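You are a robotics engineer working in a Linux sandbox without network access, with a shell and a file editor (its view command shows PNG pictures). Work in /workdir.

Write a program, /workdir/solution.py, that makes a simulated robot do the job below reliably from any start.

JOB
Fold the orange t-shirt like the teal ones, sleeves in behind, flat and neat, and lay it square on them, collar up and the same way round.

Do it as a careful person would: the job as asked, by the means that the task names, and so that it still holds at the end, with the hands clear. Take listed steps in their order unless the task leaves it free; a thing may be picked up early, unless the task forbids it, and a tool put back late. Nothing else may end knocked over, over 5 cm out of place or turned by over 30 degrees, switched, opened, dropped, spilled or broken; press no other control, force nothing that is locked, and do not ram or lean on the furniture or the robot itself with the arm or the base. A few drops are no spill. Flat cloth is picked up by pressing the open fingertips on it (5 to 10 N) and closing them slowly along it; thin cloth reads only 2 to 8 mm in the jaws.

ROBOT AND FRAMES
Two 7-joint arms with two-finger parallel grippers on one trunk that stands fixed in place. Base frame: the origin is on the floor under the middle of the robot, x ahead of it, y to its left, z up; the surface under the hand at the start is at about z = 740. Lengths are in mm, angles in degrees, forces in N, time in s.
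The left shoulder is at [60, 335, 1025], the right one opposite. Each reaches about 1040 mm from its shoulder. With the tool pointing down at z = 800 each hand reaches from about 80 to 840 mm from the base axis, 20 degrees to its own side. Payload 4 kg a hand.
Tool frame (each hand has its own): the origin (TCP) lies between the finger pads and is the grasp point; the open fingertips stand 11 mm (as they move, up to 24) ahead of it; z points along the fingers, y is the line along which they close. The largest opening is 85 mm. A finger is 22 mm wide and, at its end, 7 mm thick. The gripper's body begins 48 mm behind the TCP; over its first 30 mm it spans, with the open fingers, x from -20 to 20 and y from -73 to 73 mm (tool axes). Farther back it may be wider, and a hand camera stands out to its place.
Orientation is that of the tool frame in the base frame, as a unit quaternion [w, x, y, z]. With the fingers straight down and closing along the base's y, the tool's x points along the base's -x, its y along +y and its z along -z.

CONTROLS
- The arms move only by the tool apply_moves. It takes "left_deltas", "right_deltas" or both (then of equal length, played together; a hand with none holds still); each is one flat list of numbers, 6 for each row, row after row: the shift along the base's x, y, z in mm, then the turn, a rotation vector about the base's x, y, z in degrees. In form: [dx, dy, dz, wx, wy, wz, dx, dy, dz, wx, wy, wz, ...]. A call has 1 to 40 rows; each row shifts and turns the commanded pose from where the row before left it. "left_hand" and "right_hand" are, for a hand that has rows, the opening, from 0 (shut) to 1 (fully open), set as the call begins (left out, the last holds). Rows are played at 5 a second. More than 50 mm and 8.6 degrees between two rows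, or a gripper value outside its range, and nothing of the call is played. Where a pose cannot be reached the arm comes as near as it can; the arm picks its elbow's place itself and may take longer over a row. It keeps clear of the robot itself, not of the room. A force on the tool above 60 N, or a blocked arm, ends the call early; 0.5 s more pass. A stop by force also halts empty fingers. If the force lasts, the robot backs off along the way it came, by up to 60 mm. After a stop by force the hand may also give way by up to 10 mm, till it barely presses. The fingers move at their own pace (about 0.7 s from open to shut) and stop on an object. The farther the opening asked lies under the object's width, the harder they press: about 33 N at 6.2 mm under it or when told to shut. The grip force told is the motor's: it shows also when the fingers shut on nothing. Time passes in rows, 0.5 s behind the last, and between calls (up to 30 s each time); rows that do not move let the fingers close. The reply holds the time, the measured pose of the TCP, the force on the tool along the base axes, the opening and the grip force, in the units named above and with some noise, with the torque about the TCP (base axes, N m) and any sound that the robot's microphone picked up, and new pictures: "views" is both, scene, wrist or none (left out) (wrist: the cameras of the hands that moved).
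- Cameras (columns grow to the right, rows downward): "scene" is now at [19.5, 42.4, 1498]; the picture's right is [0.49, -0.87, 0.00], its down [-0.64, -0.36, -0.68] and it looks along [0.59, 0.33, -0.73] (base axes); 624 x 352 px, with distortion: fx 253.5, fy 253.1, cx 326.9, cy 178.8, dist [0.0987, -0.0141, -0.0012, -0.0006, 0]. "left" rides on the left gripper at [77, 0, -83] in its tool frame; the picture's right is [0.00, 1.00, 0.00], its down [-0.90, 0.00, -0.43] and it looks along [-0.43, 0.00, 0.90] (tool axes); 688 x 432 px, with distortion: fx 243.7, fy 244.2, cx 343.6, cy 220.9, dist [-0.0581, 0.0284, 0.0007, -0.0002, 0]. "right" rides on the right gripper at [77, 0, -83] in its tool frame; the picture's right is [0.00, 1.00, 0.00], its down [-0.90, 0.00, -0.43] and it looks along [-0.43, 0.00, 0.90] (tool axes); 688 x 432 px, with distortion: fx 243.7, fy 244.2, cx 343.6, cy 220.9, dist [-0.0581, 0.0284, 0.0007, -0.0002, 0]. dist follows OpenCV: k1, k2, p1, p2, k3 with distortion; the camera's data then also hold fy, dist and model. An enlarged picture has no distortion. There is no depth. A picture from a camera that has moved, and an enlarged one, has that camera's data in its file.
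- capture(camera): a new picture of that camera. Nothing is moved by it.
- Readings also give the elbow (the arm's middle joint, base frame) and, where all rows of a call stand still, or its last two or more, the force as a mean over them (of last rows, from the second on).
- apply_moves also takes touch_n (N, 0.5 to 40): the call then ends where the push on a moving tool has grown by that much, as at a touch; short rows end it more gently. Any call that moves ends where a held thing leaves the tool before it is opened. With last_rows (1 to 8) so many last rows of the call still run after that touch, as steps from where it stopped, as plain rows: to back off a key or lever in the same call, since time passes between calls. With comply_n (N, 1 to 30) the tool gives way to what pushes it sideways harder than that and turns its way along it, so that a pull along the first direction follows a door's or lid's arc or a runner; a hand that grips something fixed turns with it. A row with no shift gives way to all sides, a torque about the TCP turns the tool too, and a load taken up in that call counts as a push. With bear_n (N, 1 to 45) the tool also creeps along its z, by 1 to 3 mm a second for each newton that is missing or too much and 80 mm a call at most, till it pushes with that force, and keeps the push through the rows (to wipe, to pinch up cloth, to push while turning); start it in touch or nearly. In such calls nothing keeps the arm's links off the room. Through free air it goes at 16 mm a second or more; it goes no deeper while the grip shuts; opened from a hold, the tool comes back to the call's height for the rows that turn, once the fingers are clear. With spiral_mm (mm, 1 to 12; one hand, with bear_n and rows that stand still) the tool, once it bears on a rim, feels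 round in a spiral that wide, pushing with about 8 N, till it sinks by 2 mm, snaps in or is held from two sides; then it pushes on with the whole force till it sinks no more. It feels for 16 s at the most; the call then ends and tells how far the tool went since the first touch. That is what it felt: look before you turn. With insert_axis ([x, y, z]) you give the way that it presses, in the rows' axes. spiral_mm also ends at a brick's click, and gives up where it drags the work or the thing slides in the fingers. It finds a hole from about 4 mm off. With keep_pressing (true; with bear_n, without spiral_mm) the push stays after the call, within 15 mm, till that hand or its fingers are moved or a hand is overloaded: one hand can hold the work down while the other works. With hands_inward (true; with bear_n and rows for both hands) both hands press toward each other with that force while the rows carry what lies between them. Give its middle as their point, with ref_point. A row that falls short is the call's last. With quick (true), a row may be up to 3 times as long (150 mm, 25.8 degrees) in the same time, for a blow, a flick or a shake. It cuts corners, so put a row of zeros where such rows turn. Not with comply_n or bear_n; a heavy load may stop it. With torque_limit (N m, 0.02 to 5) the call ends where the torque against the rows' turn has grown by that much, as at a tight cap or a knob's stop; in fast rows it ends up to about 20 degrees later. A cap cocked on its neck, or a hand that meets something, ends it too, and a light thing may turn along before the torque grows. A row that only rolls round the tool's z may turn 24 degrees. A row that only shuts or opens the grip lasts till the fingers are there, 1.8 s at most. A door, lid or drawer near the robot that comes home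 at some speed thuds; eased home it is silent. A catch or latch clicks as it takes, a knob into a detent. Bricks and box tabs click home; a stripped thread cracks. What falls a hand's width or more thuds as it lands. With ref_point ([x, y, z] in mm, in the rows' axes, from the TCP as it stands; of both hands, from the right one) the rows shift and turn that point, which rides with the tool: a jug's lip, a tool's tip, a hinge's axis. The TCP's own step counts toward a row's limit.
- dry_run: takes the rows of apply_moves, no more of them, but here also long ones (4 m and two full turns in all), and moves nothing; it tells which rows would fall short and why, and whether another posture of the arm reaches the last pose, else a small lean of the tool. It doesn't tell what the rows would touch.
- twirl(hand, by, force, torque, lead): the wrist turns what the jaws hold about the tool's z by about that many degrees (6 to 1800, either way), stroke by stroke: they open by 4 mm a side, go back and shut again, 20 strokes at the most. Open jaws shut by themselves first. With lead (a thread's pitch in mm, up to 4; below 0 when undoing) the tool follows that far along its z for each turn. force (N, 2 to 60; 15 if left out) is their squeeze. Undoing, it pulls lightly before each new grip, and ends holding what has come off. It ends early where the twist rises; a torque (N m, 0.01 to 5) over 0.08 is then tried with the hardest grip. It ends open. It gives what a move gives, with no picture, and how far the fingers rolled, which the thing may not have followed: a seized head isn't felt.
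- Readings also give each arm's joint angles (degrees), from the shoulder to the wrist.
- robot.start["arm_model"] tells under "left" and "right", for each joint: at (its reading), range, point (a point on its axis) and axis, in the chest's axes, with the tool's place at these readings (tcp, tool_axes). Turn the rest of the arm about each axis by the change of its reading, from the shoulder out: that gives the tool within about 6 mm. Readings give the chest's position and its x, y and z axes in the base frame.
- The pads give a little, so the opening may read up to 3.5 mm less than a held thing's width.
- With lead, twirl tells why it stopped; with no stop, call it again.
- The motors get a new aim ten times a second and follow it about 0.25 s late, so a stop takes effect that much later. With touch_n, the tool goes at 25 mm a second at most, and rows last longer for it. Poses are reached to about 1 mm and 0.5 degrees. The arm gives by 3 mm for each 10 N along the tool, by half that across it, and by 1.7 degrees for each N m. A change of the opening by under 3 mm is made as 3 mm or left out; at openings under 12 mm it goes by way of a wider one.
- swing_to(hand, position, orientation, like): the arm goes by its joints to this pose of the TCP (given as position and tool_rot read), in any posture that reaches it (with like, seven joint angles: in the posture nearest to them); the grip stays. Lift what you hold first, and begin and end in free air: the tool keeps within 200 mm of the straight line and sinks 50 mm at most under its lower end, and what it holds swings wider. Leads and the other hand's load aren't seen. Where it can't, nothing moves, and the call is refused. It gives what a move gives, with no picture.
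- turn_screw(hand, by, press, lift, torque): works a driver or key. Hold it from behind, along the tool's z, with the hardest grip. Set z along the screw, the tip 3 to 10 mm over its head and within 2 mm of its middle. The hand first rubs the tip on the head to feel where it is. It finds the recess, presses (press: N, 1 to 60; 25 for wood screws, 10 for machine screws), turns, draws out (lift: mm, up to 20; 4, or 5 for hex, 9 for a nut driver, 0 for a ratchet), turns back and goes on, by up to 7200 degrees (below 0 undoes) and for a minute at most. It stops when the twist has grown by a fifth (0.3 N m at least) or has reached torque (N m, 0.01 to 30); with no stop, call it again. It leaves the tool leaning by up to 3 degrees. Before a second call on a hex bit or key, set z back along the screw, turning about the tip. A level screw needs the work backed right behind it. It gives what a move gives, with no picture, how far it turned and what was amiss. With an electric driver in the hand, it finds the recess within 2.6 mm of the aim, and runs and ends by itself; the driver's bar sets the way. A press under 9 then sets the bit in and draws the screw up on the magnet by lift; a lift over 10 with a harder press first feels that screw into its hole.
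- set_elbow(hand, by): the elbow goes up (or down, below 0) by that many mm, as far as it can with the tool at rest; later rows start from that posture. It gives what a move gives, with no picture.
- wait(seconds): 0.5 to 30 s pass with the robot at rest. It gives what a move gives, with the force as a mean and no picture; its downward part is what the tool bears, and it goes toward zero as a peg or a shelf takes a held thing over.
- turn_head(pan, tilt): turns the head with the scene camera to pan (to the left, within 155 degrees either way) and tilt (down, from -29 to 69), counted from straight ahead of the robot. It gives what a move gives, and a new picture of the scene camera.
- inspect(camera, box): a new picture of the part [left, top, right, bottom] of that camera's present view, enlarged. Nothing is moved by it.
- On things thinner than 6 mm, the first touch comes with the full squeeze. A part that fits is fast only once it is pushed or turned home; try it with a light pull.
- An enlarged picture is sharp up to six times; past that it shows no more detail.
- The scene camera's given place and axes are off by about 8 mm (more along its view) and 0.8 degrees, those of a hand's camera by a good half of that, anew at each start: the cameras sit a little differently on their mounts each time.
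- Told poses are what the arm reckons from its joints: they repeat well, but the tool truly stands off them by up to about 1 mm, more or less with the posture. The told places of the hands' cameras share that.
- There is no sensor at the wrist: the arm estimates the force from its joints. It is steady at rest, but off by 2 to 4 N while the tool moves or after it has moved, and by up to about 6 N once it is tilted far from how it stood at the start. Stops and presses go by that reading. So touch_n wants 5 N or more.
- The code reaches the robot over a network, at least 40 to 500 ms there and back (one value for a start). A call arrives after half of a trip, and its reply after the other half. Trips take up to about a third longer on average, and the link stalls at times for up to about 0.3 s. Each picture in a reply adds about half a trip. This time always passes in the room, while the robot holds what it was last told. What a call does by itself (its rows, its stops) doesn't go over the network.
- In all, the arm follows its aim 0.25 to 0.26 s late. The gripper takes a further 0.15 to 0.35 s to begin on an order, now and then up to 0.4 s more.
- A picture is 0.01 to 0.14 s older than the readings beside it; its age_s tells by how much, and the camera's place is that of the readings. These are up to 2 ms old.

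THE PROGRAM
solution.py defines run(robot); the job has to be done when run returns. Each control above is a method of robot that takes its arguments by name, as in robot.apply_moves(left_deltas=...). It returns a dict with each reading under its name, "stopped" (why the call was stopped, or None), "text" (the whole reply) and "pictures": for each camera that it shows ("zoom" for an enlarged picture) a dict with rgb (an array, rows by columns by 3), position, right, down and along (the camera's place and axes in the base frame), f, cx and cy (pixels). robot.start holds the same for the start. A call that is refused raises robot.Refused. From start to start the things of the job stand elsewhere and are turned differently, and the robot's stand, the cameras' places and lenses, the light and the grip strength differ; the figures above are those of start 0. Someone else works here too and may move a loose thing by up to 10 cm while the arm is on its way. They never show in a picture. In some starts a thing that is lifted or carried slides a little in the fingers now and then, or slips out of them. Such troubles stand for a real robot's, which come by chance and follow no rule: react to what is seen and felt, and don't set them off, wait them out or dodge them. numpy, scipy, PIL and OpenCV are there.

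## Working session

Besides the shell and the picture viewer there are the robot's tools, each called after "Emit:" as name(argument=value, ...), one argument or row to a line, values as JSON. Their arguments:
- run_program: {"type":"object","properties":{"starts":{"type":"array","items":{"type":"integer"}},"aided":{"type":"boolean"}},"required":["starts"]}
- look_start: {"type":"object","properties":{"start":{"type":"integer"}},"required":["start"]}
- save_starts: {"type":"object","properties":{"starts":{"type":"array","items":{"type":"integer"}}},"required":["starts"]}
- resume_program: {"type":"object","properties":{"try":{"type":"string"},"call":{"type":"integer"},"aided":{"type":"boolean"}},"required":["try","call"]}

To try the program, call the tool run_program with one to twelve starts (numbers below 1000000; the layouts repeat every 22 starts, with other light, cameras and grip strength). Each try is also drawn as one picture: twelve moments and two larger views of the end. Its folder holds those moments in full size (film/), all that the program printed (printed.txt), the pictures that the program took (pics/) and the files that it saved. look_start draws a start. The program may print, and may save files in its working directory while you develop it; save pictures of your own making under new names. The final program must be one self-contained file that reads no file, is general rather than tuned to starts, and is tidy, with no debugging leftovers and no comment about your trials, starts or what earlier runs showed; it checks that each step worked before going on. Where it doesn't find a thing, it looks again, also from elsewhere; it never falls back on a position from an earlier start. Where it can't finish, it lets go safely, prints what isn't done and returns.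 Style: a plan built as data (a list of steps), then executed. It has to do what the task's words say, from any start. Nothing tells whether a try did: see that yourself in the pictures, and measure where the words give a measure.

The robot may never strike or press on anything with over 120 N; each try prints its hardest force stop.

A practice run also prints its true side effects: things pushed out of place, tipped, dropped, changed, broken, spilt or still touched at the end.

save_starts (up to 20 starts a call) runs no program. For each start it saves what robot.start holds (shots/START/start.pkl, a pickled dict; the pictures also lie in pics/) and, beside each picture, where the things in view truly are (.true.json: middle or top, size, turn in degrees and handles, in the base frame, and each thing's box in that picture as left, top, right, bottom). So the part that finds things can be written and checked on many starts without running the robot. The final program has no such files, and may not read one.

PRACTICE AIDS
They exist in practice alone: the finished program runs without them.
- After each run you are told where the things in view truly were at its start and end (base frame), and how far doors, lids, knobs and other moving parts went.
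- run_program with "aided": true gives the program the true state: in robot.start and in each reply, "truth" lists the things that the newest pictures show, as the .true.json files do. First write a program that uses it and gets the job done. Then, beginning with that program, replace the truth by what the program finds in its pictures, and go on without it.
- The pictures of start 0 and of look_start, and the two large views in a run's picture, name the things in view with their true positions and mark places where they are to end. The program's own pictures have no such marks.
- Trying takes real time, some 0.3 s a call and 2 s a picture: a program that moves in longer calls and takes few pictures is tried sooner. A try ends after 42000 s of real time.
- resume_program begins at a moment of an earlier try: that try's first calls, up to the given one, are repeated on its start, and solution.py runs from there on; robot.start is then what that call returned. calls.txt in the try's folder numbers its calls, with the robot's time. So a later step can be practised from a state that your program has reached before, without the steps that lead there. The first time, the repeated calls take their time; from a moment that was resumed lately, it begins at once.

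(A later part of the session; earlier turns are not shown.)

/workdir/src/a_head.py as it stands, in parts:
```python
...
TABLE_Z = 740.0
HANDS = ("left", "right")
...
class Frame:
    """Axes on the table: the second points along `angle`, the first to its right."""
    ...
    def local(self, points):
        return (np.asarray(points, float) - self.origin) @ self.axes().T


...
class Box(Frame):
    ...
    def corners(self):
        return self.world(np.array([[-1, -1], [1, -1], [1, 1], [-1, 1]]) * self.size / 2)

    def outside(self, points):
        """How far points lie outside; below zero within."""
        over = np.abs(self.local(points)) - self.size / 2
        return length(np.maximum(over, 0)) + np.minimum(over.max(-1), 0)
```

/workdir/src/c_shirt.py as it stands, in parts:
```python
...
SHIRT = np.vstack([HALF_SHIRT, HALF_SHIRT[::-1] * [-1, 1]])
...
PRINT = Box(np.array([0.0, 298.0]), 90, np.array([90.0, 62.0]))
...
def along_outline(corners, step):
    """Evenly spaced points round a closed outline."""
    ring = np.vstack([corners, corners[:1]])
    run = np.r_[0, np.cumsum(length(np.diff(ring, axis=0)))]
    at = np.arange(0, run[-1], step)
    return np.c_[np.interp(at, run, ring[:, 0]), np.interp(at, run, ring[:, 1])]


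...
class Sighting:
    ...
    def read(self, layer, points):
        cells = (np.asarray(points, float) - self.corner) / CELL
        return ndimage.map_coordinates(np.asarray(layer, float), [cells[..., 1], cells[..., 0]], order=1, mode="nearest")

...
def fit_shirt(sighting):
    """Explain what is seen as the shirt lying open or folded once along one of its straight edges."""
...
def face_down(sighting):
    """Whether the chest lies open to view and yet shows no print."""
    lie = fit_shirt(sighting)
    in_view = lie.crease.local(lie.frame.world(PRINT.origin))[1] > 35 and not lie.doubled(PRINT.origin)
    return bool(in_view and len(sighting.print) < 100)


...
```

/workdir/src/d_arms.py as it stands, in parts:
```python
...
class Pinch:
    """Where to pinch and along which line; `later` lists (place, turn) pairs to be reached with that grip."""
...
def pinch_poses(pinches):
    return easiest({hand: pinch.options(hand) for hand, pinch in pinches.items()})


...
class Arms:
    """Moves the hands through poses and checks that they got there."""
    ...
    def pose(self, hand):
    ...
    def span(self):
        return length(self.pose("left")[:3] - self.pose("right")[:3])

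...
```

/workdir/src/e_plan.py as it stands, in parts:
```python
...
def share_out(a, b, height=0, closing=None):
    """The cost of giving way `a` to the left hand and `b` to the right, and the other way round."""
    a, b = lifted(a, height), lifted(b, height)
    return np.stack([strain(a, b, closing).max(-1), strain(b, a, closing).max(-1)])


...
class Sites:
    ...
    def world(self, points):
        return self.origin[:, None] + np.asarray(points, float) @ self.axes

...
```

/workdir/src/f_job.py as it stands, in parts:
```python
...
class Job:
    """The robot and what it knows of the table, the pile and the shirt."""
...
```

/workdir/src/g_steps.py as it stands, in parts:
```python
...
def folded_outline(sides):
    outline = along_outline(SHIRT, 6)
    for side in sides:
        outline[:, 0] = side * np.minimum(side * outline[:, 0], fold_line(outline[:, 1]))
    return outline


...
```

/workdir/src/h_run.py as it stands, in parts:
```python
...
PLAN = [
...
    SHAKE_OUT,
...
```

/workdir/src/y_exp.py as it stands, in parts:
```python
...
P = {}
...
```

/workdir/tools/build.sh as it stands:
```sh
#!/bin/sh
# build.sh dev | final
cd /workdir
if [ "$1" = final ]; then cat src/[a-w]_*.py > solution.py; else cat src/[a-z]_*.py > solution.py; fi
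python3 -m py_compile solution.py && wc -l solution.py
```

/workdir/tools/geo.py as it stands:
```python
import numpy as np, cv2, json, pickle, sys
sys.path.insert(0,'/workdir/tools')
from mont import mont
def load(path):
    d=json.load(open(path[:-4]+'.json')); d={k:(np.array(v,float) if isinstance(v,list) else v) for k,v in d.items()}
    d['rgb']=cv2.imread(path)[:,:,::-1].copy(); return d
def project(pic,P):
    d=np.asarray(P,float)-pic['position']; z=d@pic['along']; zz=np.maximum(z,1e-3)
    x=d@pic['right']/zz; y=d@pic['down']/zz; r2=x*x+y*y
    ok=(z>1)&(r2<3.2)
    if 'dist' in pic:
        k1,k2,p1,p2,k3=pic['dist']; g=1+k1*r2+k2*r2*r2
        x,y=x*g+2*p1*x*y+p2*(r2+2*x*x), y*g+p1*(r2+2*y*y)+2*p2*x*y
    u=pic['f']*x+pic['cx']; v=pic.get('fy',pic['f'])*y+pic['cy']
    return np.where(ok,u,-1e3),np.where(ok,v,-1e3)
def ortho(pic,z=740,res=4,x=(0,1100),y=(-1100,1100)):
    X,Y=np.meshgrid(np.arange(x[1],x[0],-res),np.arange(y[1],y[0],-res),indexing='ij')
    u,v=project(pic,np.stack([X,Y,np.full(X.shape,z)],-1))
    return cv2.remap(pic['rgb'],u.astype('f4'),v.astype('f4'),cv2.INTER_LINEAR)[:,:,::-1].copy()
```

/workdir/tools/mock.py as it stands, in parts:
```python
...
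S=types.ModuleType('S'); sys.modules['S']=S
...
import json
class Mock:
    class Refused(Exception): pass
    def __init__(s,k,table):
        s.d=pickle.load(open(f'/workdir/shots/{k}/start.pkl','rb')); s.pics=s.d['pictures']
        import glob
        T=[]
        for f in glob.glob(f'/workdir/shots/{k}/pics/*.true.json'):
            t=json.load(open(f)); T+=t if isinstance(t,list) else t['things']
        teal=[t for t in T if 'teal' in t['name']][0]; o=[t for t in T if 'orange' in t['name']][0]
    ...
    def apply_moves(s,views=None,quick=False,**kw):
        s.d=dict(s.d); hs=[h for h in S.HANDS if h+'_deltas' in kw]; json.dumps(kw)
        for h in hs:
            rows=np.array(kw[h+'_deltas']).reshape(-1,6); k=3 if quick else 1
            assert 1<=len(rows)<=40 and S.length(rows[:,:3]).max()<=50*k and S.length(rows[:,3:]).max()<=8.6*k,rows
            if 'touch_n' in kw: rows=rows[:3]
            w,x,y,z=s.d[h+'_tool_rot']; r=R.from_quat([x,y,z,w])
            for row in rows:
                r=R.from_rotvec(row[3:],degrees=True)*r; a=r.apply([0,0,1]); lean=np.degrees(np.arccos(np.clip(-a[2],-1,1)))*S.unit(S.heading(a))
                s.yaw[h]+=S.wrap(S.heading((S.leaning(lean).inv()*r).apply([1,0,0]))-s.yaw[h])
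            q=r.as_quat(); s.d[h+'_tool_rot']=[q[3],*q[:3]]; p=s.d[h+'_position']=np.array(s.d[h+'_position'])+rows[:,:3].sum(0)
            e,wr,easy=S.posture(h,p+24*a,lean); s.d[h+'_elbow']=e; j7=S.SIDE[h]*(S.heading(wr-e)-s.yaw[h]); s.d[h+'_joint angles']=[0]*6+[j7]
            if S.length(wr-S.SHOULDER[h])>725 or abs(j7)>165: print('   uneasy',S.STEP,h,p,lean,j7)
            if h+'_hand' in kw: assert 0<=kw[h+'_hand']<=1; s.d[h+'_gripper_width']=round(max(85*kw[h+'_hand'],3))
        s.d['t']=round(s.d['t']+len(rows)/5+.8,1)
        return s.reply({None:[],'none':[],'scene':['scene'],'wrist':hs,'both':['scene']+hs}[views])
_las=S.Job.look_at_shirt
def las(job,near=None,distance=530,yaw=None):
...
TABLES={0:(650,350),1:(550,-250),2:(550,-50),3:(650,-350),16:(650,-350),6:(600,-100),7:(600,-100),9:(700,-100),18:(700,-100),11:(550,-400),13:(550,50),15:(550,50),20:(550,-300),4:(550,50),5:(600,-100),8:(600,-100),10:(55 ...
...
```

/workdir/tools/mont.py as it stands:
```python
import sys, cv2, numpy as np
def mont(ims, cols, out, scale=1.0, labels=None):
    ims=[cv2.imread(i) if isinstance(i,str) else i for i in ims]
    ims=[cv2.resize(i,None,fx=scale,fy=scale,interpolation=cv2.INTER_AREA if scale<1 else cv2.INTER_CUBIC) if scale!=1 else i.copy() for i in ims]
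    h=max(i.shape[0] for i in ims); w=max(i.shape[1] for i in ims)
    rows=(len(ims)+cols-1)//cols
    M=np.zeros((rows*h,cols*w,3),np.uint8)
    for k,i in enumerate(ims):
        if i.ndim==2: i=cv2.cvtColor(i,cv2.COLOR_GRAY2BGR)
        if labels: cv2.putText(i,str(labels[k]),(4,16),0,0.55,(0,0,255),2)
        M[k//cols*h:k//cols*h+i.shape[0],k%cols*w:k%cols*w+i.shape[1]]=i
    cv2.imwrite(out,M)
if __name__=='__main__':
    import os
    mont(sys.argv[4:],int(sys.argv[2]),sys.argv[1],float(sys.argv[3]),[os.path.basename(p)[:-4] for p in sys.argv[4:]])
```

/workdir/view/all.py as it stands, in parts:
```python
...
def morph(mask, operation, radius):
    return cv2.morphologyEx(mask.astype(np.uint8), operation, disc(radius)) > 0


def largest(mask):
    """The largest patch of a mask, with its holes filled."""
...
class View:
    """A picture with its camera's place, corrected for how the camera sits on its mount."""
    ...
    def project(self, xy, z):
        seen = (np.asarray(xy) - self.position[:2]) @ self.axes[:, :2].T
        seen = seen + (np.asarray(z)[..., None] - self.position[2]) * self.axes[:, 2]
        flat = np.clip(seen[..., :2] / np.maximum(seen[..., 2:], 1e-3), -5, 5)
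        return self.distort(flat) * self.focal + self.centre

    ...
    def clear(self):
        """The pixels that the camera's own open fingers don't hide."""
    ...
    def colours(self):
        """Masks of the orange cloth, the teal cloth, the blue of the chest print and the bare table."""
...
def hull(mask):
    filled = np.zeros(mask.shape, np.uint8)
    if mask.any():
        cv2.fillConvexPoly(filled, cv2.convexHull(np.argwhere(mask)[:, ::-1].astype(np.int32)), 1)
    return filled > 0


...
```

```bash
    ends = job.frame.world([(side * (fold_line(y) - narrower), y) for y in (0, 420)])
    return [job.shirt.edge(ends.mean(0), heading(end - ends.mean(0)), inset) for end, inset in zip(ends, (18, 13))]


def fold_first_side(job):
    """Lift the shirt on one fold line, so that this side falls in behind, and lay it down on that side."""
    ends = {side: fold_line_ends(job, side) for side in (-1, 1)}
    side = min(ends, key=lambda side: share_out(*np.array(ends[side])[:, None], 0, 90).min())
    pinches = handed([Pinch(place, job.frame.angle + 90, 9) for place in ends[side]])
    half, w = length(ends[side][1] - ends[side][0]) / 2, fold_line(210)

    def on_site(points):
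        points = np.asarray(points, float)
        return np.stack([side * (points[..., 1] - 18 - half), w - side * points[..., 0]], -1)

    sites = Sites(job.table, job.pile, on_site(np.minimum(SHIRT, [w, np.inf]) * [side, 1]))
    later = sites.pinching(on_site((-side * w, 18)), on_site((-side * w, 410))).min(0)
    later += sites.pinching(on_site((-60, 210)), on_site((60, 210)))[int(hands_at(job.pile) != HANDS)]
    later += (np.maximum(np.abs(wrap(sites.angle - 90 * side - job.frame.angle)) - 95, 0) / 20) ** 2
    way = keeping_face(pinches["left"].place, pinches["right"].place, job.shirt.centre)
    site, angle = laying_site(sites, half, 330, later, way)
    lay_out(job, pinches, site, angle, 330, 2 * half + TAUT, stretch=False, opening=SIDE_OPENING, thinnest=2.7)
    job.look_at_shirt(site.world((0, 150)), 430, site.angle)


def fold_second_side(job):
    """Lift the other fold line until its sleeve hangs free, then lay it back down over the sleeve."""
    arms, frame, side = job.arms, job.frame, -job.folded[0]
    inward = unit(frame.angle + 90 * side)
    pinches = handed([Pinch(place, frame.angle + 90, 9, later=[(place + 160 * inward, 0)])
                      for place in fold_line_ends(job, side, SECOND_NARROWER)])
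    poses = job.take(pinches, SIDE_OPENING, thinnest=2.7)
    apart = TAUT / 2 * unit(heading(poses["left"] - poses["right"]))
    places = {hand: frame.world(np.clip(frame.local(pose[:2]), [-200, 35], [200, 385])) for hand, pose in poses.items()}
    widths = {hand: length(job.shirt.edge(place, heading(inward)) - place) for hand, place in places.items()}

    def way(shares):
        """Through places given across and above the strip, as shares of its width."""
        return in_step(*({hand: shifted(hand, pose, SIDE[hand] * apart + x * widths[hand] * inward, z * widths[hand])
                          for hand, pose in poses.items()} for x, z in shares))

    arms.move(way(SECOND_UP), pace=0.8)
    arms.check_hold(HANDS)
    arms.move(way(SECOND_DOWN), pace=0.7)
    arms.release(HANDS)
    job.look_at_shirt(frame.world((0, 215)), 330, frame.angle + 90)


HALF_INSET, HALF_OPENING, HALF_FORCE, HALF_SWEEP = 30, 50, 8, 0
HALF_UP = [(0, 60), (0, 280)]
HALF_DOWN = [(256, 240, 0), (228, 212, 0), (126, 135, 6), (54, 55, 16), (28, 11, 20)]


def into_reach(tips, pivot):
    """The two hands' places, swung about a pivot in their common plane until both arms reach them."""
    axis = np.cross(*(tips - pivot))
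    for angle in sorted(np.arange(-24, 24.1, 0.5), key=abs):
        swung = pivot + Rotation.from_rotvec(angle * axis / length(axis), degrees=True).apply(tips - pivot)
        if all(length(tip - SHOULDER[hand]) < TIP_REACH for hand, tip in zip(HANDS, swung)):
            return swung
    raise Setback("the pile is out of reach")


def fold_onto_pile(job):
    """Lift the strip at its middle so that it hangs double, and lay it on the pile with the hem underneath."""
    job.look_at_pile(job.pile.origin)
    arms, frame, pile, top = job.arms, job.frame, job.pile, job.pile_height
    fold = frame.world((0, frame.local(job.shirt.outline)[:, 1].max() - pile.size[1]))
    edges = np.array([job.shirt.edge(fold, frame.angle + turn) for turn in (90, -90)])
    half = max(length(edges[1] - edges[0]) / 2 - HALF_INSET, 54)
    strip, goal = Frame(edges.mean(0), frame.angle), Frame(pile.world((0, -pile.size[1] / 2)), pile.angle)
    grips = np.array([(-half if hand == hands_at(pile)[0] else half, 0) for hand in HANDS])
    first = pair_angle(*strip.world(grips))
    turn = pair_angle(*goal.world(grips)) - first
    pinches = {}
    for hand, grip in zip(HANDS, grips):
        lean = pose_at(hand, goal.world(grip + [0, 100]), top + 100, 0)[4:] @ goal.axes()[0]
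        pinches[hand] = Pinch(strip.world(grip), strip.angle, 8, [(goal.world(grip), turn)],
                              lean=np.clip(lean, -28, 28) * strip.axes()[0])
    poses = job.take(pinches, HALF_OPENING, 6, force=HALF_FORCE, thinnest=4)

    def station(at, ahead, height, tilt=0, laying=False):
        """The hands over a frame, `ahead` toward the collar and with the fingers tilted that way."""
        tips = lifted(at.world(grips + [0, ahead]), height)
        if laying:
            collar = lifted(at.world((0, pile.size[1])), top)
            tips = into_reach(tips, collar + (collar - tips.mean(0)) / 4)
        line = pair_angle(*tips)
        placed = {hand: pose_at(hand, tip[:2], tip[2] - TABLE_Z, poses[hand][3] + line - first,
                                poses[hand][4:] @ strip.axes().T @ at.axes() + tilt * unit(at.angle))
                  for hand, tip in zip(HANDS, tips)}
        return {hand: raised(pose, corner_drop(pose[4:])) for hand, pose in placed.items()}

    def laying():
        return [station(goal, ahead, top + height, tilt, True) for ahead, height, tilt in HALF_DOWN]

    arms.move(in_step(*(station(strip, *place) for place in HALF_UP)), pace=0.7)
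    arms.check_hold(HANDS)
    start, end = strip.world((0, HALF_UP[-1][0])), np.mean([pose[:2] for pose in laying()[0].values()], 0)
    over = [station(Frame(start + share * (end - start), strip.angle + share * turn), 0, top + HALF_DOWN[0][1])
            for share in (0.25, 0.5, 0.75)]
    arms.move(in_step(*over, *2 * laying()[:1]), pace=0.8, views="wrist")
    arms.check_hold(HANDS)
    shift, twist = job.teal.drift(job.views(arms.reading))
    moved = length(shift) > 15 or abs(twist) > 6
    if moved:
        goal = Frame(pile.origin + shift - pile.size[1] / 2 * unit(pile.angle + twist), pile.angle + twist)
    arms.move(in_step(*laying()[0 if moved else 1:]), pace=0.56)
    short = goal.local((arms.pose("left") + arms.pose("right"))[:2] / 2)[0]
    hands = list(HANDS)
    if abs(short) > 10:  # the far hand lets go and the near one draws the fold the rest of the way
        near = hands_at(pile)[int(short < 0)]
        arms.release([OTHER[near]], 30)
        arms.move({near: [shifted(near, arms.pose(near), -short * goal.axes()[0])]}, pace=0.3)
        hands = [near]
    arms.release(hands, 30, -HALF_SWEEP * unit(goal.angle))
    job.pile = Box(goal.world((0, pile.size[1] / 2)), goal.angle, pile.size)
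    job.look_at_shirt(job.pile.origin, 345, goal.angle)


E
cat > src/h_run.py <<'E'
# ---------------------------------------------------------------- checks

def within_reach(job):
    shirt, tips = job.shirt, farthest_tips(job.shirt)
    if tips is None or job.pile.outside(shirt.outline).min() < 0 or job.table.outside(shirt.outline).max() > -3:
        return False
    pinches = [tip_pinch(tip, shirt.centre) for tip in tips]
    return all(job.pile.outside(pinch.place) > 40 for pinch in pinches) and pinch_poses(handed(pinches))[1] < 1000


def hem_is_free(job):
    pairs = free_pairs(job.shirt)
    return "hem" in pairs and not (len(pairs) > 1 and face_down(job.shirt))


def lies_smooth(job, choices, tolerance, print_share):
    """Whether the shirt lies print up with one of these choices of sides folded; if so, notes how."""
    if len(job.shirt.print) < print_share * PRINT.size.prod() / CELL ** 2:
        return False
    for sides in choices:
        frame, departure = match_outline(job.shirt, folded_outline(sides))
        if departure < tolerance:
            job.frame, job.folded = frame, sides
            return True
    return False


def lies_on_pile(job):
    """Whether the shirt is a rectangle of the pile's size, square on it, with its print where theirs is."""
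    shirt, pile = job.shirt, job.pile
    if pile.outside(shirt.outline).max() > 24 or len(shirt.print) < 0.65 * len(job.teal.print):
        return False
    own, squared = Box.around(shirt.outline), Box.around(shirt.outline, pile.angle)
    teal = morph(shirt.view.sample(shirt.view.colours()["teal"], shirt.places, job.teal.z) > 0.5, cv2.MORPH_OPEN, 2)
    chest = squared.local(shirt.print.mean(0))
    return bool(np.abs(squared.size - pile.size - 5).max() < 25 and abs(wrap(own.angle - pile.angle, 90)) < 9
                and squared.outside(shirt.places[teal]).max(initial=0) < 22 and shirt.area > 0.8 * own.size.prod()
                and abs(chest[0]) < 22 and -50 < chest[1] < -5)


# ---------------------------------------------------------------- the plan

@dataclass(frozen=True)
class Step:
    aim: str
    do: Callable
    done: Callable


SHAKE_OUT = Step("bring the shirt clear of the pile and within reach of both hands", shake_out, within_reach)
PLAN = [
    Step("find the table and the pile", find_pile, lambda job: job.pile_height is not None),
    Step("find the orange shirt", find_shirt, lambda job: job.shirt is not None),
    SHAKE_OUT,
    Step("open it out", open_out, hem_is_free),
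    Step("lay it flat, print up", lay_by_hem, lambda job: lies_smooth(job, [()], 30, 0.36)),
    Step("fold one side in behind", fold_first_side, lambda job: lies_smooth(job, [(-1,), (1,)], 26, 0.5)),
    Step("fold the other side in behind", fold_second_side, lambda job: lies_smooth(job, [(-1, 1)], 18, 0.62)),
    Step("fold it in half and lay it square on the pile", fold_onto_pile, lies_on_pile),
]
TIME_LIMIT, STEP_TIME, MOST_STEPS, MOST_TRIES = 1500, 60, 60, 3


def steps_left(job):
    """The steps after the last one whose aim holds in the latest pictures."""
    judged = len(PLAN) if job.shirt else 1
    return PLAN[next((k for k in range(judged, 0, -1) if PLAN[k - 1].done(job)), 0):]


def let_go(job):
    """Put down whatever the hands hold without dropping it, and draw them back."""
    arms = job.arms
    aloft = [hand for hand in HANDS if arms.holds(hand) and arms.pose(hand)[2] > TABLE_Z + 70]
    if aloft:
        hand = max(aloft, key=lambda hand: SIDE[hand] * arms.pose(hand)[1])
        with contextlib.suppress(Setback, job.robot.Refused):
            arms.grip([OTHER[hand]], 40)
            trail(job, hand)
            return
        with contextlib.suppress(Setback, job.robot.Refused):
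            arms.move({hand: [shifted(hand, arms.pose(hand), up=TABLE_Z + 110 - arms.pose(hand)[2])]})
    with contextlib.suppress(Setback, job.robot.Refused):
        if min(arms.width(hand) for hand in HANDS) < FULL_OPENING - 10:
            arms.release(HANDS, 30)


def run(robot):
    job, left = Job(robot), PLAN
    for _ in range(MOST_STEPS):
        if not left or job.arms.reading["t"] + STEP_TIME * len(left) > TIME_LIMIT:
            break
        step = SHAKE_OUT if job.shirt and job.tries[left[0]] >= MOST_TRIES else left[0]
        if step is SHAKE_OUT:
            job.tries.clear()
        job.tries[step] += 1
        print(f"Step: {step.aim}")
        try:
            step.do(job)
        except (Setback, robot.Refused) as setback:
            print(f"  Setback: {setback}")
            let_go(job)
            job.shirt = None
        left = steps_left(job)
    with contextlib.suppress(Setback, robot.Refused):
        job.arms.travel({hand: overlooking(hand) for hand in HANDS})
    print("Not done: " + "; ".join(step.aim for step in left) if left else "Done: the shirt lies folded on the pile.")
E
tools/build.sh final
```

```text
1405 solution.py
```

```bash
cd /workdir && cat > src/x_dev.py <<'E'
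# ---- DEV layer
import time, json, traceback, pickle, sys
np.set_printoptions(precision=1, suppress=True, linewidth=250, legacy="1.25")
T0 = time.time(); STEP = [""]; JOB = []; P = {}; LOOKS = []; GHOST = {}
def log(*a):
    with open("log.txt", "a") as f: _print(*a, file=f)
_print = print
def print(*a): log("PRINT", *a)
class Halt(Exception): pass
class Spy:
    def __init__(s, robot):
        s.r = robot; s.start = robot.start; s.Refused = robot.Refused; s.n = 0; s.orange = None; s.teal = None; s.last = robot.start; s.note(robot.start)
    def note(s, r):
        for t in r.get("truth") or []:
            if "orange" in t["name"]: s.orange = t
        teal = [t for t in r.get("truth") or [] if "teal" in t["name"]]
        if teal: s.teal = teal
        if "left_position" in r: s.last = r
    def __getattr__(s, name):
        def call(**kw):
            s.n += 1
            if P.get("ghost"): ghost_before(s, kw)
            elif name == "apply_moves" and "views" not in kw and min(s.last[h + "_gripper_width"] for h in HANDS) < 20 and "left_hand" not in kw and "right_hand" not in kw: kw["views"] = "both"
            try: r = getattr(s.r, name)(**kw)
            except s.Refused as e:
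                log("REFUSED", name, e); raise
            if P.get("ghost"): ghost_after(r)
            s.note(r); text = ""
            if "left_position" in r and name not in ("capture", "inspect"):
                a = Arms(s); a.reading = r
                text = " ".join(f"{h[0]}:{np.round(a.pose(h) - [0, 0, 740, 0, 0, 0]).astype(int).tolist()} F{np.round(r[h + '_contact_force']).astype(int).tolist()} w{r[h + '_gripper_width']} j3={r[h + '_joint angles'][2]:.0f}".replace(", ", ",") for h in HANDS if h + "_deltas" in kw or kw.get("hand") == h)
            rows = len(kw.get("left_deltas") or kw.get("right_deltas") or []) // 6
            if name not in ("capture", "inspect"): log(f"#{s.n} [{time.time() - T0:.0f}s t={r.get('t')}] {name.replace('apply_moves', 'mv')}{rows or ''}", *[k for k in ("bear_n", "touch_n") if k in kw], text, r.get("stopped") or "",
                *[f"{k[:20]}: {str(v)[:110]}" for k, v in r.items() if (len(k) > 22 or "sound" in k) and "allow" not in k])
            return r
        return call
def record(job, s, tag=None):
    rec = dict(step=tag or STEP[0], colour=s.colour, n=job.robot.n, cam=s.view.camera, zoom=dict(s.view.picture), pose=job.arms.pose(s.view.camera), mounts=job.mounts, near=s.centre, truth=job.robot.orange, teal=job.robot.teal, z=s.z,
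               frame=job.frame and (job.frame.origin, job.frame.angle), pile=job.pile and (job.pile.origin, job.pile.angle, job.pile.size), table=(job.table.origin, job.table.angle, job.table.size))
    LOOKS.append(1); pickle.dump(rec, open(f"look{len(LOOKS):02d}.pkl", "wb"))
    log("LOOK", len(LOOKS), s.colour, s.centre, s.area, len(s.print), job.robot.orange if s.colour == "orange" else job.robot.teal)
def hook(owner, name, after):
    f = owner[name] if isinstance(owner, dict) else getattr(owner, name)
    def g(*a, **k):
        r = f(*a, **k); after(r, *a, **k); return r
    owner.__setitem__(name, g) if isinstance(owner, dict) else setattr(owner, name, g)
hook(Job, "__init__", lambda r, job, robot: JOB.insert(0, job))
hook(Job, "look", lambda s, job, *a, **k: record(job, s))
hook(Sighting, "drift", lambda r, s, v: log("drift", s.colour, *r))
hook(globals(), "laying_site", lambda r, *a: log("site", *r))
hook(globals(), "match_outline", lambda r, s, o: r[1] < 45 and log("CHECK", np.ptp(o[:, 0]).round(), round(r[1]), len(s.print), r[0].local(s.print.mean(0))))
hook(globals(), "free_pairs", lambda r, s: log("free", list(r), s.area >= 65000 and (round(fit_shirt(s).misfit, 2), face_down(s))))
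hook(globals(), "pinch_poses", lambda r, p: sys._getframe(2).f_code.co_name == "take" and log("pinch cost %.1f" % r[1]))
def named(step):
    def do(job):
        STEP[0] = step.do.__name__; log("==", STEP[0])
        if job.arms.reading["t"] > P.get("cap", 9999): raise Halt("time cap")
        TRACE.append(STEP[0].replace("fold_", "").replace("_side", "").replace("_out", "").replace("lay_by_", "").replace("find_", "?"))
        try: step.do(job)
        except Setback as e: TRACE.append(f"!({str(e)[:50]})"); raise
        if STEP[0] == "find_pile": log("PILE", job.table, job.pile, job.pile_height)
        if STEP[0] in AFTER: AFTER[STEP[0]](job)
    return replace(step, do=do)
TRACE = []; AFTER = {}
_k = PLAN.index(SHAKE_OUT); PLAN = [named(s) for s in PLAN]; SHAKE_OUT = PLAN[_k]
# ghost cloth
def ghost_before(spy, kw):
    kw.pop("bear_n", None)
    if kw.pop("touch_n", None):
        kw.pop("last_rows"); n = max(int(((445 if STEP[0] == "open_out" else 290) - JOB[0].arms.span()) / 10), 1)
        for h in HANDS: kw[h + "_deltas"] = kw[h + "_deltas"][:6 * n]
def ghost_after(r):
    for h in HANDS:
        if r.get(h + "_gripper_width", 9) < 4: r[h + "_gripper_width"] = 4.5
    for cam, p in r.get("pictures", {}).items() if GHOST else ():
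        cam = GHOST["cam"] = GHOST["cam"] if cam == "zoom" else cam
        v = View(cam, p, JOB[0].mounts[cam]); im = v.rgb.copy(); c = v.colours()
        if c["bare"].any(): im[morph(hull(largest(c["orange"])), cv2.MORPH_DILATE, 6)] = np.median(im[c["bare"]], 0)
        for poly, col in ((GHOST["poly"], (200, 140, 30)), (GHOST["print"], (60, 80, 150))): cv2.fillPoly(im, [np.int32(v.project(along_outline(poly, 10), GHOST["z"]))], col)
        p["rgb"] = im
def install_ghost():
    las, move = Job.look_at_shirt, Arms.move
    def look_at_shirt(job, near, distance=530, yaw=None):
        k, side = STEP[0], sys._getframe(1).f_locals.get("side", 1)
        if k != "find_shirt":
            F, poly, pr = {"open_out": (yaw, np.minimum(SHIRT, [999, 300]) * [1, -1] + [0, 150], np.minimum(PRINT.corners(), [999, 295]) * [1, -1] + [0, 150]),
                "shake_out": (0, [(0, -230), (100, 70), (40, 250), (-70, 150)], [(0, 0), (9, 0), (9, 9)]),
                "lay_by_hem": (yaw, SHIRT - [0, 220], PRINT.corners() - [0, 220]),
                "fold_first_side": ((yaw or 0) - 90 * side, folded_outline([side]) + [70 * side, -210], PRINT.corners() + [70 * side, -210]),
                "fold_second_side": ((yaw or 0) - 90, folded_outline([-1, 1]) * [1.05, 1] - [0, 215], PRINT.corners() - [0, 215]),
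                "fold_onto_pile": (yaw, [(-95, -112), (95, -112), (95, 112), (-95, 112)], PRINT.corners() - [0, 325])}[k]
            F = Frame(np.array(near), F); GHOST.update(poly=F.world(poly), print=F.world(pr), z=792 if k == "fold_onto_pile" else 744, cam="left")
        las(job, near, distance, yaw)
    def clamp(arms, ways, *a, **k):
        pile = JOB[0].pile
        return move(arms, {h: [p if pile and pile.outside(p[:2]) < 20 else np.maximum(p, [-9e3, -9e3, TABLE_Z + 90, -9e3, -9e3, -9e3]) for p in w] for h, w in ways.items()}, *a, **k)
    Job.look_at_shirt = look_at_shirt
    if P["ghost"] == 1: Arms.move = clamp
_run = run
def run(robot):
    robot = Spy(robot); GHOST.clear(); TRACE.clear()
    if VARIANTS: P.update(VARIANTS[min(VARIANTS, key=lambda k: abs(PANS[k] - robot.start["head pan, tilt"][0]))])
    log(P); globals().update({k: v for k, v in P.items() if k.isupper()})
    if P.get("ghost") and not P.get("installed"): install_ghost(); P["installed"] = 1
    try: _run(robot)
    except Exception as e:
        log(traceback.format_exc()); TRACE.append(repr(e)[:100])
    _print("t", robot.last["t"], "real", int(time.time() - T0), *TRACE[2:])
PANS = [29.3, -27.5, -4.9, -48.7, 10.5, 0.4, -20.5, -4.2, -1.2, -31.9, 4.8, -25.6, -5.3, 14.7, -34.7, 11.7, -25.4, -7.0, -21.1, 5.6, -22.2, 6.8]
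VARIANTS = {}
E
echo 'P.update(ghost=1, cap=260)' > src/y_exp.py
python3 - <<'E'
s=open('/workdir/tools/mock.py').read()
a=s.index('_las=S.Job'); b=s.index('TABLES=')
s=s[:a]+'S.P.update(ghost=2,cap=300); S.VARIANTS.clear()\n'+s[b:]
s=s.replace("            if 'touch_n' in kw: rows=rows[:3]\n","").replace('>725','>731')
open('/workdir/tools/mock.py','w').write(s)
E
tools/build.sh && time python3 tools/mock.py 4 16 && cut -c1-210 /tmp/mock/log.txt | tail -75
```

```text
1516 solution.py
start 4
t 140.0 real 12 open hem first second onto_pile
start 16Traceback (most recent call last):
  File "/workdir/tools/mock.py", line 60, in <module>
    print('start',k); S.run(Mock(k,TABLES[k]))
                            ~~~~^^^^^^^^^^^^^
  File "/workdir/tools/mock.py", line 15, in __init__
    teal=[t for t in T if 'teal' in t['name']][0]; o=[t for t in T if 'orange' in t['name']][0]
         ~~~~~~~~~~~~~~~~~~~~~~~~~~~~~~~~~~~~~^^^
IndexError: list index out of range

real	0m13.798s
user	0m13.342s
sys	0m0.985s
```

```bash
cd /workdir && python3 - <<'E'
s=open('/workdir/tools/mock.py').read()
s=s.replace("teal=[t for t in T if 'teal' in t['name']][0];","teal=dict(centre=PILES[k%22][:2],yaw=PILES[k%22][2]-90);")
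s=s.replace("class Mock:","PILES=[(637,-76,24),(373,-551,7),(393,-397,22),(614,-637,23),(443,-260,-10),(563,-445,27),(539,-402,-5),(573,-489,3),(568,-392,30),(610,-425,-28),(457,-376,9),(569,-14,204),(504,-421,7),(368,-247,-1),(399,-553,10),(521,-217,6),(500,-735,8),(398,-464,7),(546,-364,-18),(551,-333,16),(608,85,178),(495,-429,12)]\nclass Mock:")
s=s.replace("print('start',k); S.run(Mock(k,TABLES[k]))","os.makedirs(f'/tmp/mock/{k}',exist_ok=True); os.chdir(f'/tmp/mock/{k}'); os.system('rm -f *'); print('start',k,end=' '); S.run(Mock(k,TABLES[k]))")
open('/workdir/tools/mock.py','w').write(s)
E
cat > tools/mockall.sh <<'E'
#!/bin/sh
cd /workdir; export OMP_NUM_THREADS=1 OPENBLAS_NUM_THREADS=1
python3 tools/mock.py 0 1 2 3 4 5 6 7 8 9 10 > /tmp/m1.txt 2>&1 &
python3 tools/mock.py 11 12 13 14 15 16 17 18 19 20 21 > /tmp/m2.txt 2>&1; wait
cat /tmp/m1.txt /tmp/m2.txt | cut -c1-260
E
chmod +x tools/mockall.sh; tools/mockall.sh
```

```text
start 0    uneasy ['open_out'] left [ 657.4  540.9 1139. ] [-0.  0.] -35.727111447102914
   uneasy ['shake_out'] left [ 449.9  339.6 1334. ] [0. 0.] -0.0001240766923866765
   uneasy ['shake_out'] left [ 449.9  339.6 1334. ] [-0.  0.] 4.736235753366458e-06
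   uneasy ['shake_out'] left [ 449.9  339.6 1334. ] [ 0. -0.] 9.173344334567624e-05
   uneasy ['shake_out'] left [ 449.9  339.6 1334. ] [ 0. -0.] 0.00012175188470398002
   uneasy ['shake_out'] left [ 449.9  339.6 1334. ] [-0.  0.] -5.653962979190741e-05
   uneasy ['shake_out'] left [ 449.9  339.6 1334. ] [0. 0.] -3.533244743314512e-05
   uneasy ['shake_out'] left [ 449.9  339.6 1334. ] [0. 0.] -1.3315862563256786e-05
   uneasy ['shake_out'] left [ 449.9  339.6 1334. ] [-0. -0.] 3.9890070478998396e-05
   uneasy ['shake_out'] left [ 449.9  339.6 1334. ] [ 0. -0.] 4.94570319380383e-05
   uneasy ['shake_out'] left [ 449.9  339.6 1334. ] [ 0. -0.] 7.946787200774352e-05
t 322.0 real 23 open hem first !(the cloth cannot be reached there) ?shirt first !(the cloth cannot be reached there) ?shirt first !(the cloth cannot be reached there) ?shirt shake shake shake shake shake shake shake shake shake shake Halt('time cap')
start 1    uneasy ['fold_onto_pile'] right [ 276.9 -632.2  900. ] [19.7 18.5] 165.70171981768436
t 143.4 real 37 open hem first second onto_pile
start 2 t 139.8 real 50 open hem first second onto_pile
start 3 t 150.4 real 65 open hem first second onto_pile
start 4 t 140.0 real 79 open hem first second onto_pile
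start 5    uneasy ['open_out'] left [ 655.2  152.5 1139.7] [ 4. -0.] -72.98816850832009
t 141.8 real 93 open hem first second onto_pile
start 6 t 141.4 real 106 open hem first second onto_pile
start 7    uneasy ['open_out'] left [ 659.5  161.  1139.7] [ 4. -0.] -71.51574873968548
t 142.4 real 120 open hem first second onto_pile
start 8 t 141.2 real 133 open hem first second onto_pile
start 9    uneasy ['open_out'] left [ 657.   142.5 1140. ] [ 4. -4.] -49.27815894750129
t 144.0 real 146 open hem first second onto_pile
start 10 t 142.6 real 160 open hem first second onto_pile
start 11    uneasy ['open_out'] right [ 658.5 -564.1 1138.9] [6. 0.] -41.33928163678384
   uneasy ['lay_by_hem'] right [ 471.9 -390.  1334. ] [ 0. -0.] 7.605610298402148
t 146.2 real 15 open hem first second onto_pile
start 12 t 141.2 real 28 open hem first second onto_pile
start 13    uneasy ['open_out'] left [ 661.   245.6 1139.7] [ 0. -4.] -56.4246007769766
t 140.2 real 41 open hem first second onto_pile
start 14 t 145.0 real 55 open hem first second onto_pile
start 15    uneasy ['open_out'] left [ 661.   238.7 1139.7] [-0. -4.] -60.34690333367248
t 140.2 real 69 open hem first second onto_pile
start 16 t 150.4 real 83 open hem first second onto_pile
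start 17 t 140.2 real 97 open hem first second onto_pile
start 18 t 142.6 real 111 open hem first second onto_pile
start 19 t 139.6 real 124 open hem first second onto_pile
start 20    uneasy ['open_out'] right [ 661.6 -514.8 1139. ] [-0. -0.] -47.046376596462466
t 144.4 real 139 open hem first second onto_pile
start 21 t 142.0 real 152 open hem first second onto_pile
```

```bash
cd /workdir && for k in 0 11 20 16 3; do echo "--- $k"; grep -E "^(==|site|pinch cost|PILE)|bear_nx" /tmp/mock/$k/log.txt | head -18 | cut -c1-200| tr '\n' ';'; echo; grep -A2 "pinch cost" /tmp/mock/$k/log.txt | grep -v cost | grep -v '^--' | awk 'NR%2==0' | cut -c1-170 | head -5; done
```

```text
--- 0
== find_pile;PILE Box(origin=array([649.9, 349.9]), angle=0.014010573631523634, size=array([1200.8,  701.4])) Box(origin=array([637.2, -75.7]), angle=24.0838565826416, size=array([188.7, 227.8])) 48.0;== find_shirt;== open_out;site Frame(origin=array([350., 300.]), angle=0.0) 90.0;pinch cost 6.3;== lay_by_hem;site Frame(origin=array([782., 270.]), angle=-180.0) 90.0;pinch cost 0.7;== fold_first_side;site Frame(origin=array([396.2, 266.3]), angle=15.0) 105.0;pinch cost 1002.1;== find_shirt;== fold_first_side;site Frame(origin=array([396.2, 266.3]), angle=15.0) 105.0;pinch cost 1002.1;== find_shirt;== fold_first_side;
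#23 [4s t=21.6] mv2 l:[668,461,140,16,6,0] F[0,0,0] w85 j3=0 r:[474,419,146,43,23,28] F[0,0,0] w85 j3=0 
#38 [8s t=50.4] mv2 l:[636,437,70,0,0,0] F[0,0,0] w85 j3=0 r:[639,164,73,0,16,0] F[0,0,0] w85 j3=0 
PRINT Step: find the orange shirt
PRINT Step: find the orange shirt
PRINT Step: find the orange shirt
--- 11
== find_pile;PILE Box(origin=array([ 550.4, -400.3]), angle=0.025568608138801064, size=array([1202.9,  703. ])) Box(origin=array([568.6, -13.5]), angle=-156.01396369934082, size=array([188.6, 228. ])) 49.0;== find_shirt;== open_out;site Frame(origin=array([ 275., -390.]), angle=0.0) 90.0;pinch cost 10.9;== lay_by_hem;site Frame(origin=array([ 707., -390.]), angle=-180.0) 90.0;pinch cost 1.2;== fold_first_side;site Frame(origin=array([ 520.6, -212.3]), angle=-105.0) 165.0;pinch cost 1.6;== fold_second_side;pinch cost 3.4;== fold_onto_pile;pinch cost 1.6;
#23 [4s t=22.0] mv2 l:[581,-438,148,-39,37,-36] F[0,0,0] w85 j3=0 r:[766,-366,141,8,10,1] F[0,0,0] w85 j3=0 
#38 [8s t=51.8] mv2 l:[560,-251,74,0,20,0] F[0,0,0] w85 j3=0 r:[560,-527,70,0,0,0] F[0,0,0] w85 j3=0 
#53 [10s t=77.4] mv2 l:[316,-304,72,6,-12,-10] F[0,0,0] w85 j3=0 r:[706,-314,73,0,16,0] F[0,0,0] w85 j3=0 
#67 [13s t=101.0] mv2 l:[283,-310,72,-9,-14,-6] F[0,0,0] w85 j3=0 r:[666,-404,73,-15,15,-4] F[0,0,0] w85 j3=0 
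#84 [14s t=124.4] mv3 l:[514,-236,73,-105,-4,-15] F[0,0,0] w85 j3=0 r:[485,-341,72,-105,3,12] F[0,0,0] w85 j3=0 
--- 20
== find_pile;PILE Box(origin=array([ 550.3, -300.2]), angle=90.00181762481672, size=array([ 703.2, 1203.1])) Box(origin=array([607.6,  85.2]), angle=177.88555908203125, size=array([188.1, 227.6])) 50.0;== find_shirt;== open_out;site Frame(origin=array([ 275., -300.]), angle=0.0) 90.0;pinch cost 10.2;== lay_by_hem;site Frame(origin=array([ 721.7, -221.8]), angle=-165.0) 105.0;pinch cost 0.4;== fold_first_side;site Frame(origin=array([ 291.7, -276.3]), angle=-15.0) 75.0;pinch cost 3.3;== fold_second_side;pinch cost 0.4;== fold_onto_pile;pinch cost 3.3;
#23 [128s t=21.4] mv2 l:[581,-435,148,-45,31,-37] F[0,0,0] w85 j3=0 r:[762,-349,141,12,10,1] F[0,0,0] w85 j3=0 
#38 [132s t=51.0] mv2 l:[560,-162,70,1,0,-4] F[0,0,0] w85 j3=0 r:[561,-436,70,1,0,0] F[0,0,0] w85 j3=0 
#53 [134s t=76.2] mv2 l:[703,-149,76,-165,32,8] F[0,0,0] w85 j3=0 r:[319,-239,72,15,-8,-2] F[0,0,0] w85 j3=0 
#67 [136s t=98.6] mv2 l:[485,-128,70,-105,0,0] F[0,0,0] w85 j3=0 r:[393,-511,70,-105,0,0] F[0,0,0] w85 j3=0 
#84 [137s t=120.2] mv3 l:[318,-280,71,-15,2,-11] F[0,0,0] w85 j3=0 r:[422,-309,75,-15,-27,13] F[0,0,0] w85 j3=0 
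--- 16
== find_pile;PILE Box(origin=array([ 650.2, -350.1]), angle=-0.006167600255264753, size=array([1202.1,  702.5])) Box(origin=array([ 500. , -735.2]), angle=7.847276210784912, size=array([189.2, 228.5])) 48.0;== find_shirt;== open_out;site Frame(origin=array([375., -60.]), angle=0.0) 90.0;pinch cost 7.8;== lay_by_hem;site Frame(origin=array([768.5,   3.5]), angle=-135.0) 135.0;pinch cost 0.6;== fold_first_side;site Frame(origin=array([ 461.4, -100.7]), angle=30.0) 120.0;pinch cost 1.0;== fold_second_side;pinch cost 0.3;== fold_onto_pile;pinch cost 13.7;
#23 [73s t=22.0] mv2 l:[665,-297,146,-23,33,-14] F[0,0,0] w85 j3=0 r:[478,-366,140,-127,0,0] F[0,0,0] w85 j3=0 
#38 [77s t=50.6] mv2 l:[662,81,70,1,0,0] F[0,0,0] w85 j3=0 r:[662,-196,70,1,0,0] F[0,0,0] w85 j3=0 
#53 [79s t=76.0] mv2 l:[715,57,71,-135,4,4] F[0,0,0] w85 j3=0 r:[431,-212,70,45,0,0] F[0,0,0] w85 j3=0 
#67 [81s t=98.4] mv2 l:[493,142,70,-60,0,0] F[0,0,0] w85 j3=0 r:[698,-194,70,-60,0,0] F[0,0,0] w85 j3=0 
#84 [82s t=120.4] mv3 l:[576,-29,78,-134,-30,-32] F[0,0,0] w85 j3=0 r:[483,-84,72,36,13,11] F[0,0,0] w85 j3=0 
--- 3
== find_pile;PILE Box(origin=array([ 650.1, -350. ]), angle=89.98027644733375, size=array([ 702.2, 1202.4])) Box(origin=array([ 614.4, -637.3]), angle=23.11163902282715, size=array([188.5, 228.4])) 48.0;== find_shirt;== open_out;site Frame(origin=array([375., -60.]), angle=0.0) 90.0;pinch cost 6.6;== lay_by_hem;site Frame(origin=array([743.5, -26.5]), angle=-135.0) 135.0;pinch cost 0.6;== fold_first_side;site Frame(origin=array([ 461.2, -100.3]), angle=30.0) 120.0;pinch cost 1.0;== fold_second_side;pinch cost 0.3;== fold_onto_pile;pinch cost 14.1;
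#23 [55s t=22.2] mv2 l:[639,-307,146,-16,36,-12] F[0,0,0] w85 j3=0 r:[466,-406,140,-141,0,0] F[0,0,0] w85 j3=0 
#38 [59s t=50.6] mv2 l:[662,81,70,0,0,0] F[0,0,0] w85 j3=0 r:[660,-197,70,0,0,0] F[0,0,0] w85 j3=0 
#53 [61s t=76.0] mv2 l:[690,27,70,-135,0,0] F[0,0,0] w85 j3=0 r:[406,-241,70,45,0,0] F[0,0,0] w85 j3=0 
#67 [63s t=98.4] mv2 l:[492,142,70,-60,0,0] F[0,0,0] w85 j3=0 r:[699,-196,70,-60,0,0] F[0,0,0] w85 j3=0 
#84 [64s t=120.4] mv3 l:[576,-29,78,-134,-30,-32] F[0,0,0] w85 j3=0 r:[483,-83,72,36,13,11] F[0,0,0] w85 j3=0 
```

View /workdir/start0/pics/000_scene.png

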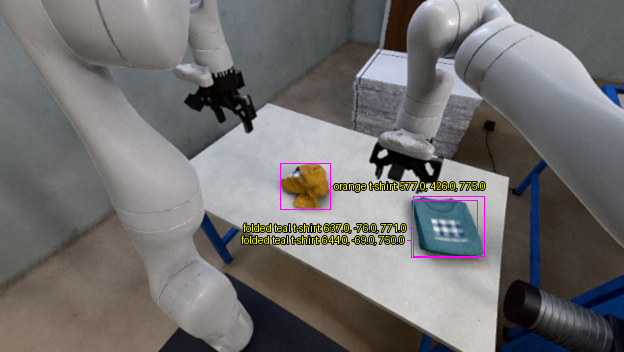

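```bash
cd /workdir && cat > /tmp/t2.py <<'E'
exec(open('/workdir/tools/off.py').read())
for org in ([782,270.],[797,270.]):
  F=Frame(np.array(org),180)
  for side in (-1,1):
    e=F.world([(side*74,18),(side*85,407)])
    print(side,e.tolist(),share_out(*e[:,None],0,90))
    for hands in (HANDS,HANDS[::-1]):
        print('  ',pinch_poses({h:Pinch(p,F.angle+90,9) for h,p in zip(hands,e)}))
E
python3 /tmp/t2.py
```

```text
-1 [[764.0, 196.0], [375.0, 185.00000000000006]] [8.  8.9]
   ({'left': array([764., 196., 743.,   0.,  16.,   0.]), 'right': array([375. , 185. , 741.5,   0. ,  -8. ,  -0. ])}, np.float64(0.7506934887672527))
   ({'left': array([375., 185., 740.,   0.,   0.,   0.]), 'right': array([764. , 196. , 747.1,   6. ,  39.8,   4.2])}, np.float64(3.790504184879435))
1 [[764.0, 344.0], [375.0, 355.00000000000006]] [ 4.2 68.2]
   ({'left': array([764. , 344. , 743.8,   0. ,  20. ,   0. ]), 'right': array([375. , 355. , 741.5,   0. ,  -8. ,  -0. ])}, np.float64(1001.257645963694))
   ({'left': array([375. , 355. , 740.8,   0. ,  -4. ,  -0. ]), 'right': array([764., 344., 740.,   0.,   0.,   0.])}, np.float64(1000.0817095153202))
-1 [[779.0, 196.0], [390.0, 185.00000000000006]] [12.  11.4]
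   ({'left': array([779., 196., 743.,   0.,  16.,   0.]), 'right': array([390. , 185. , 741.5,   0. ,  -8. ,  -0. ])}, np.float64(0.8309412234297893))
   ({'left': array([390., 185., 740.,   0.,   0.,   0.]), 'right': array([779. , 196. , 747.1,  12. ,  39.1,   8.3])}, np.float64(5.113441752169785))
1 [[779.0, 344.0], [390.0, 355.00000000000006]] [ 4.3 68.1]
   ({'left': array([779. , 344. , 743.8,   0. ,  20. ,   0. ]), 'right': array([390. , 355. , 741.5,   0. ,  -8. ,  -0. ])}, np.float64(1001.4727032275696))
   ({'left': array([390., 355., 740.,   0.,   0.,   0.]), 'right': array([779., 344., 740.,   0.,   0.,   0.])}, np.float64(1000.04730530316))
```

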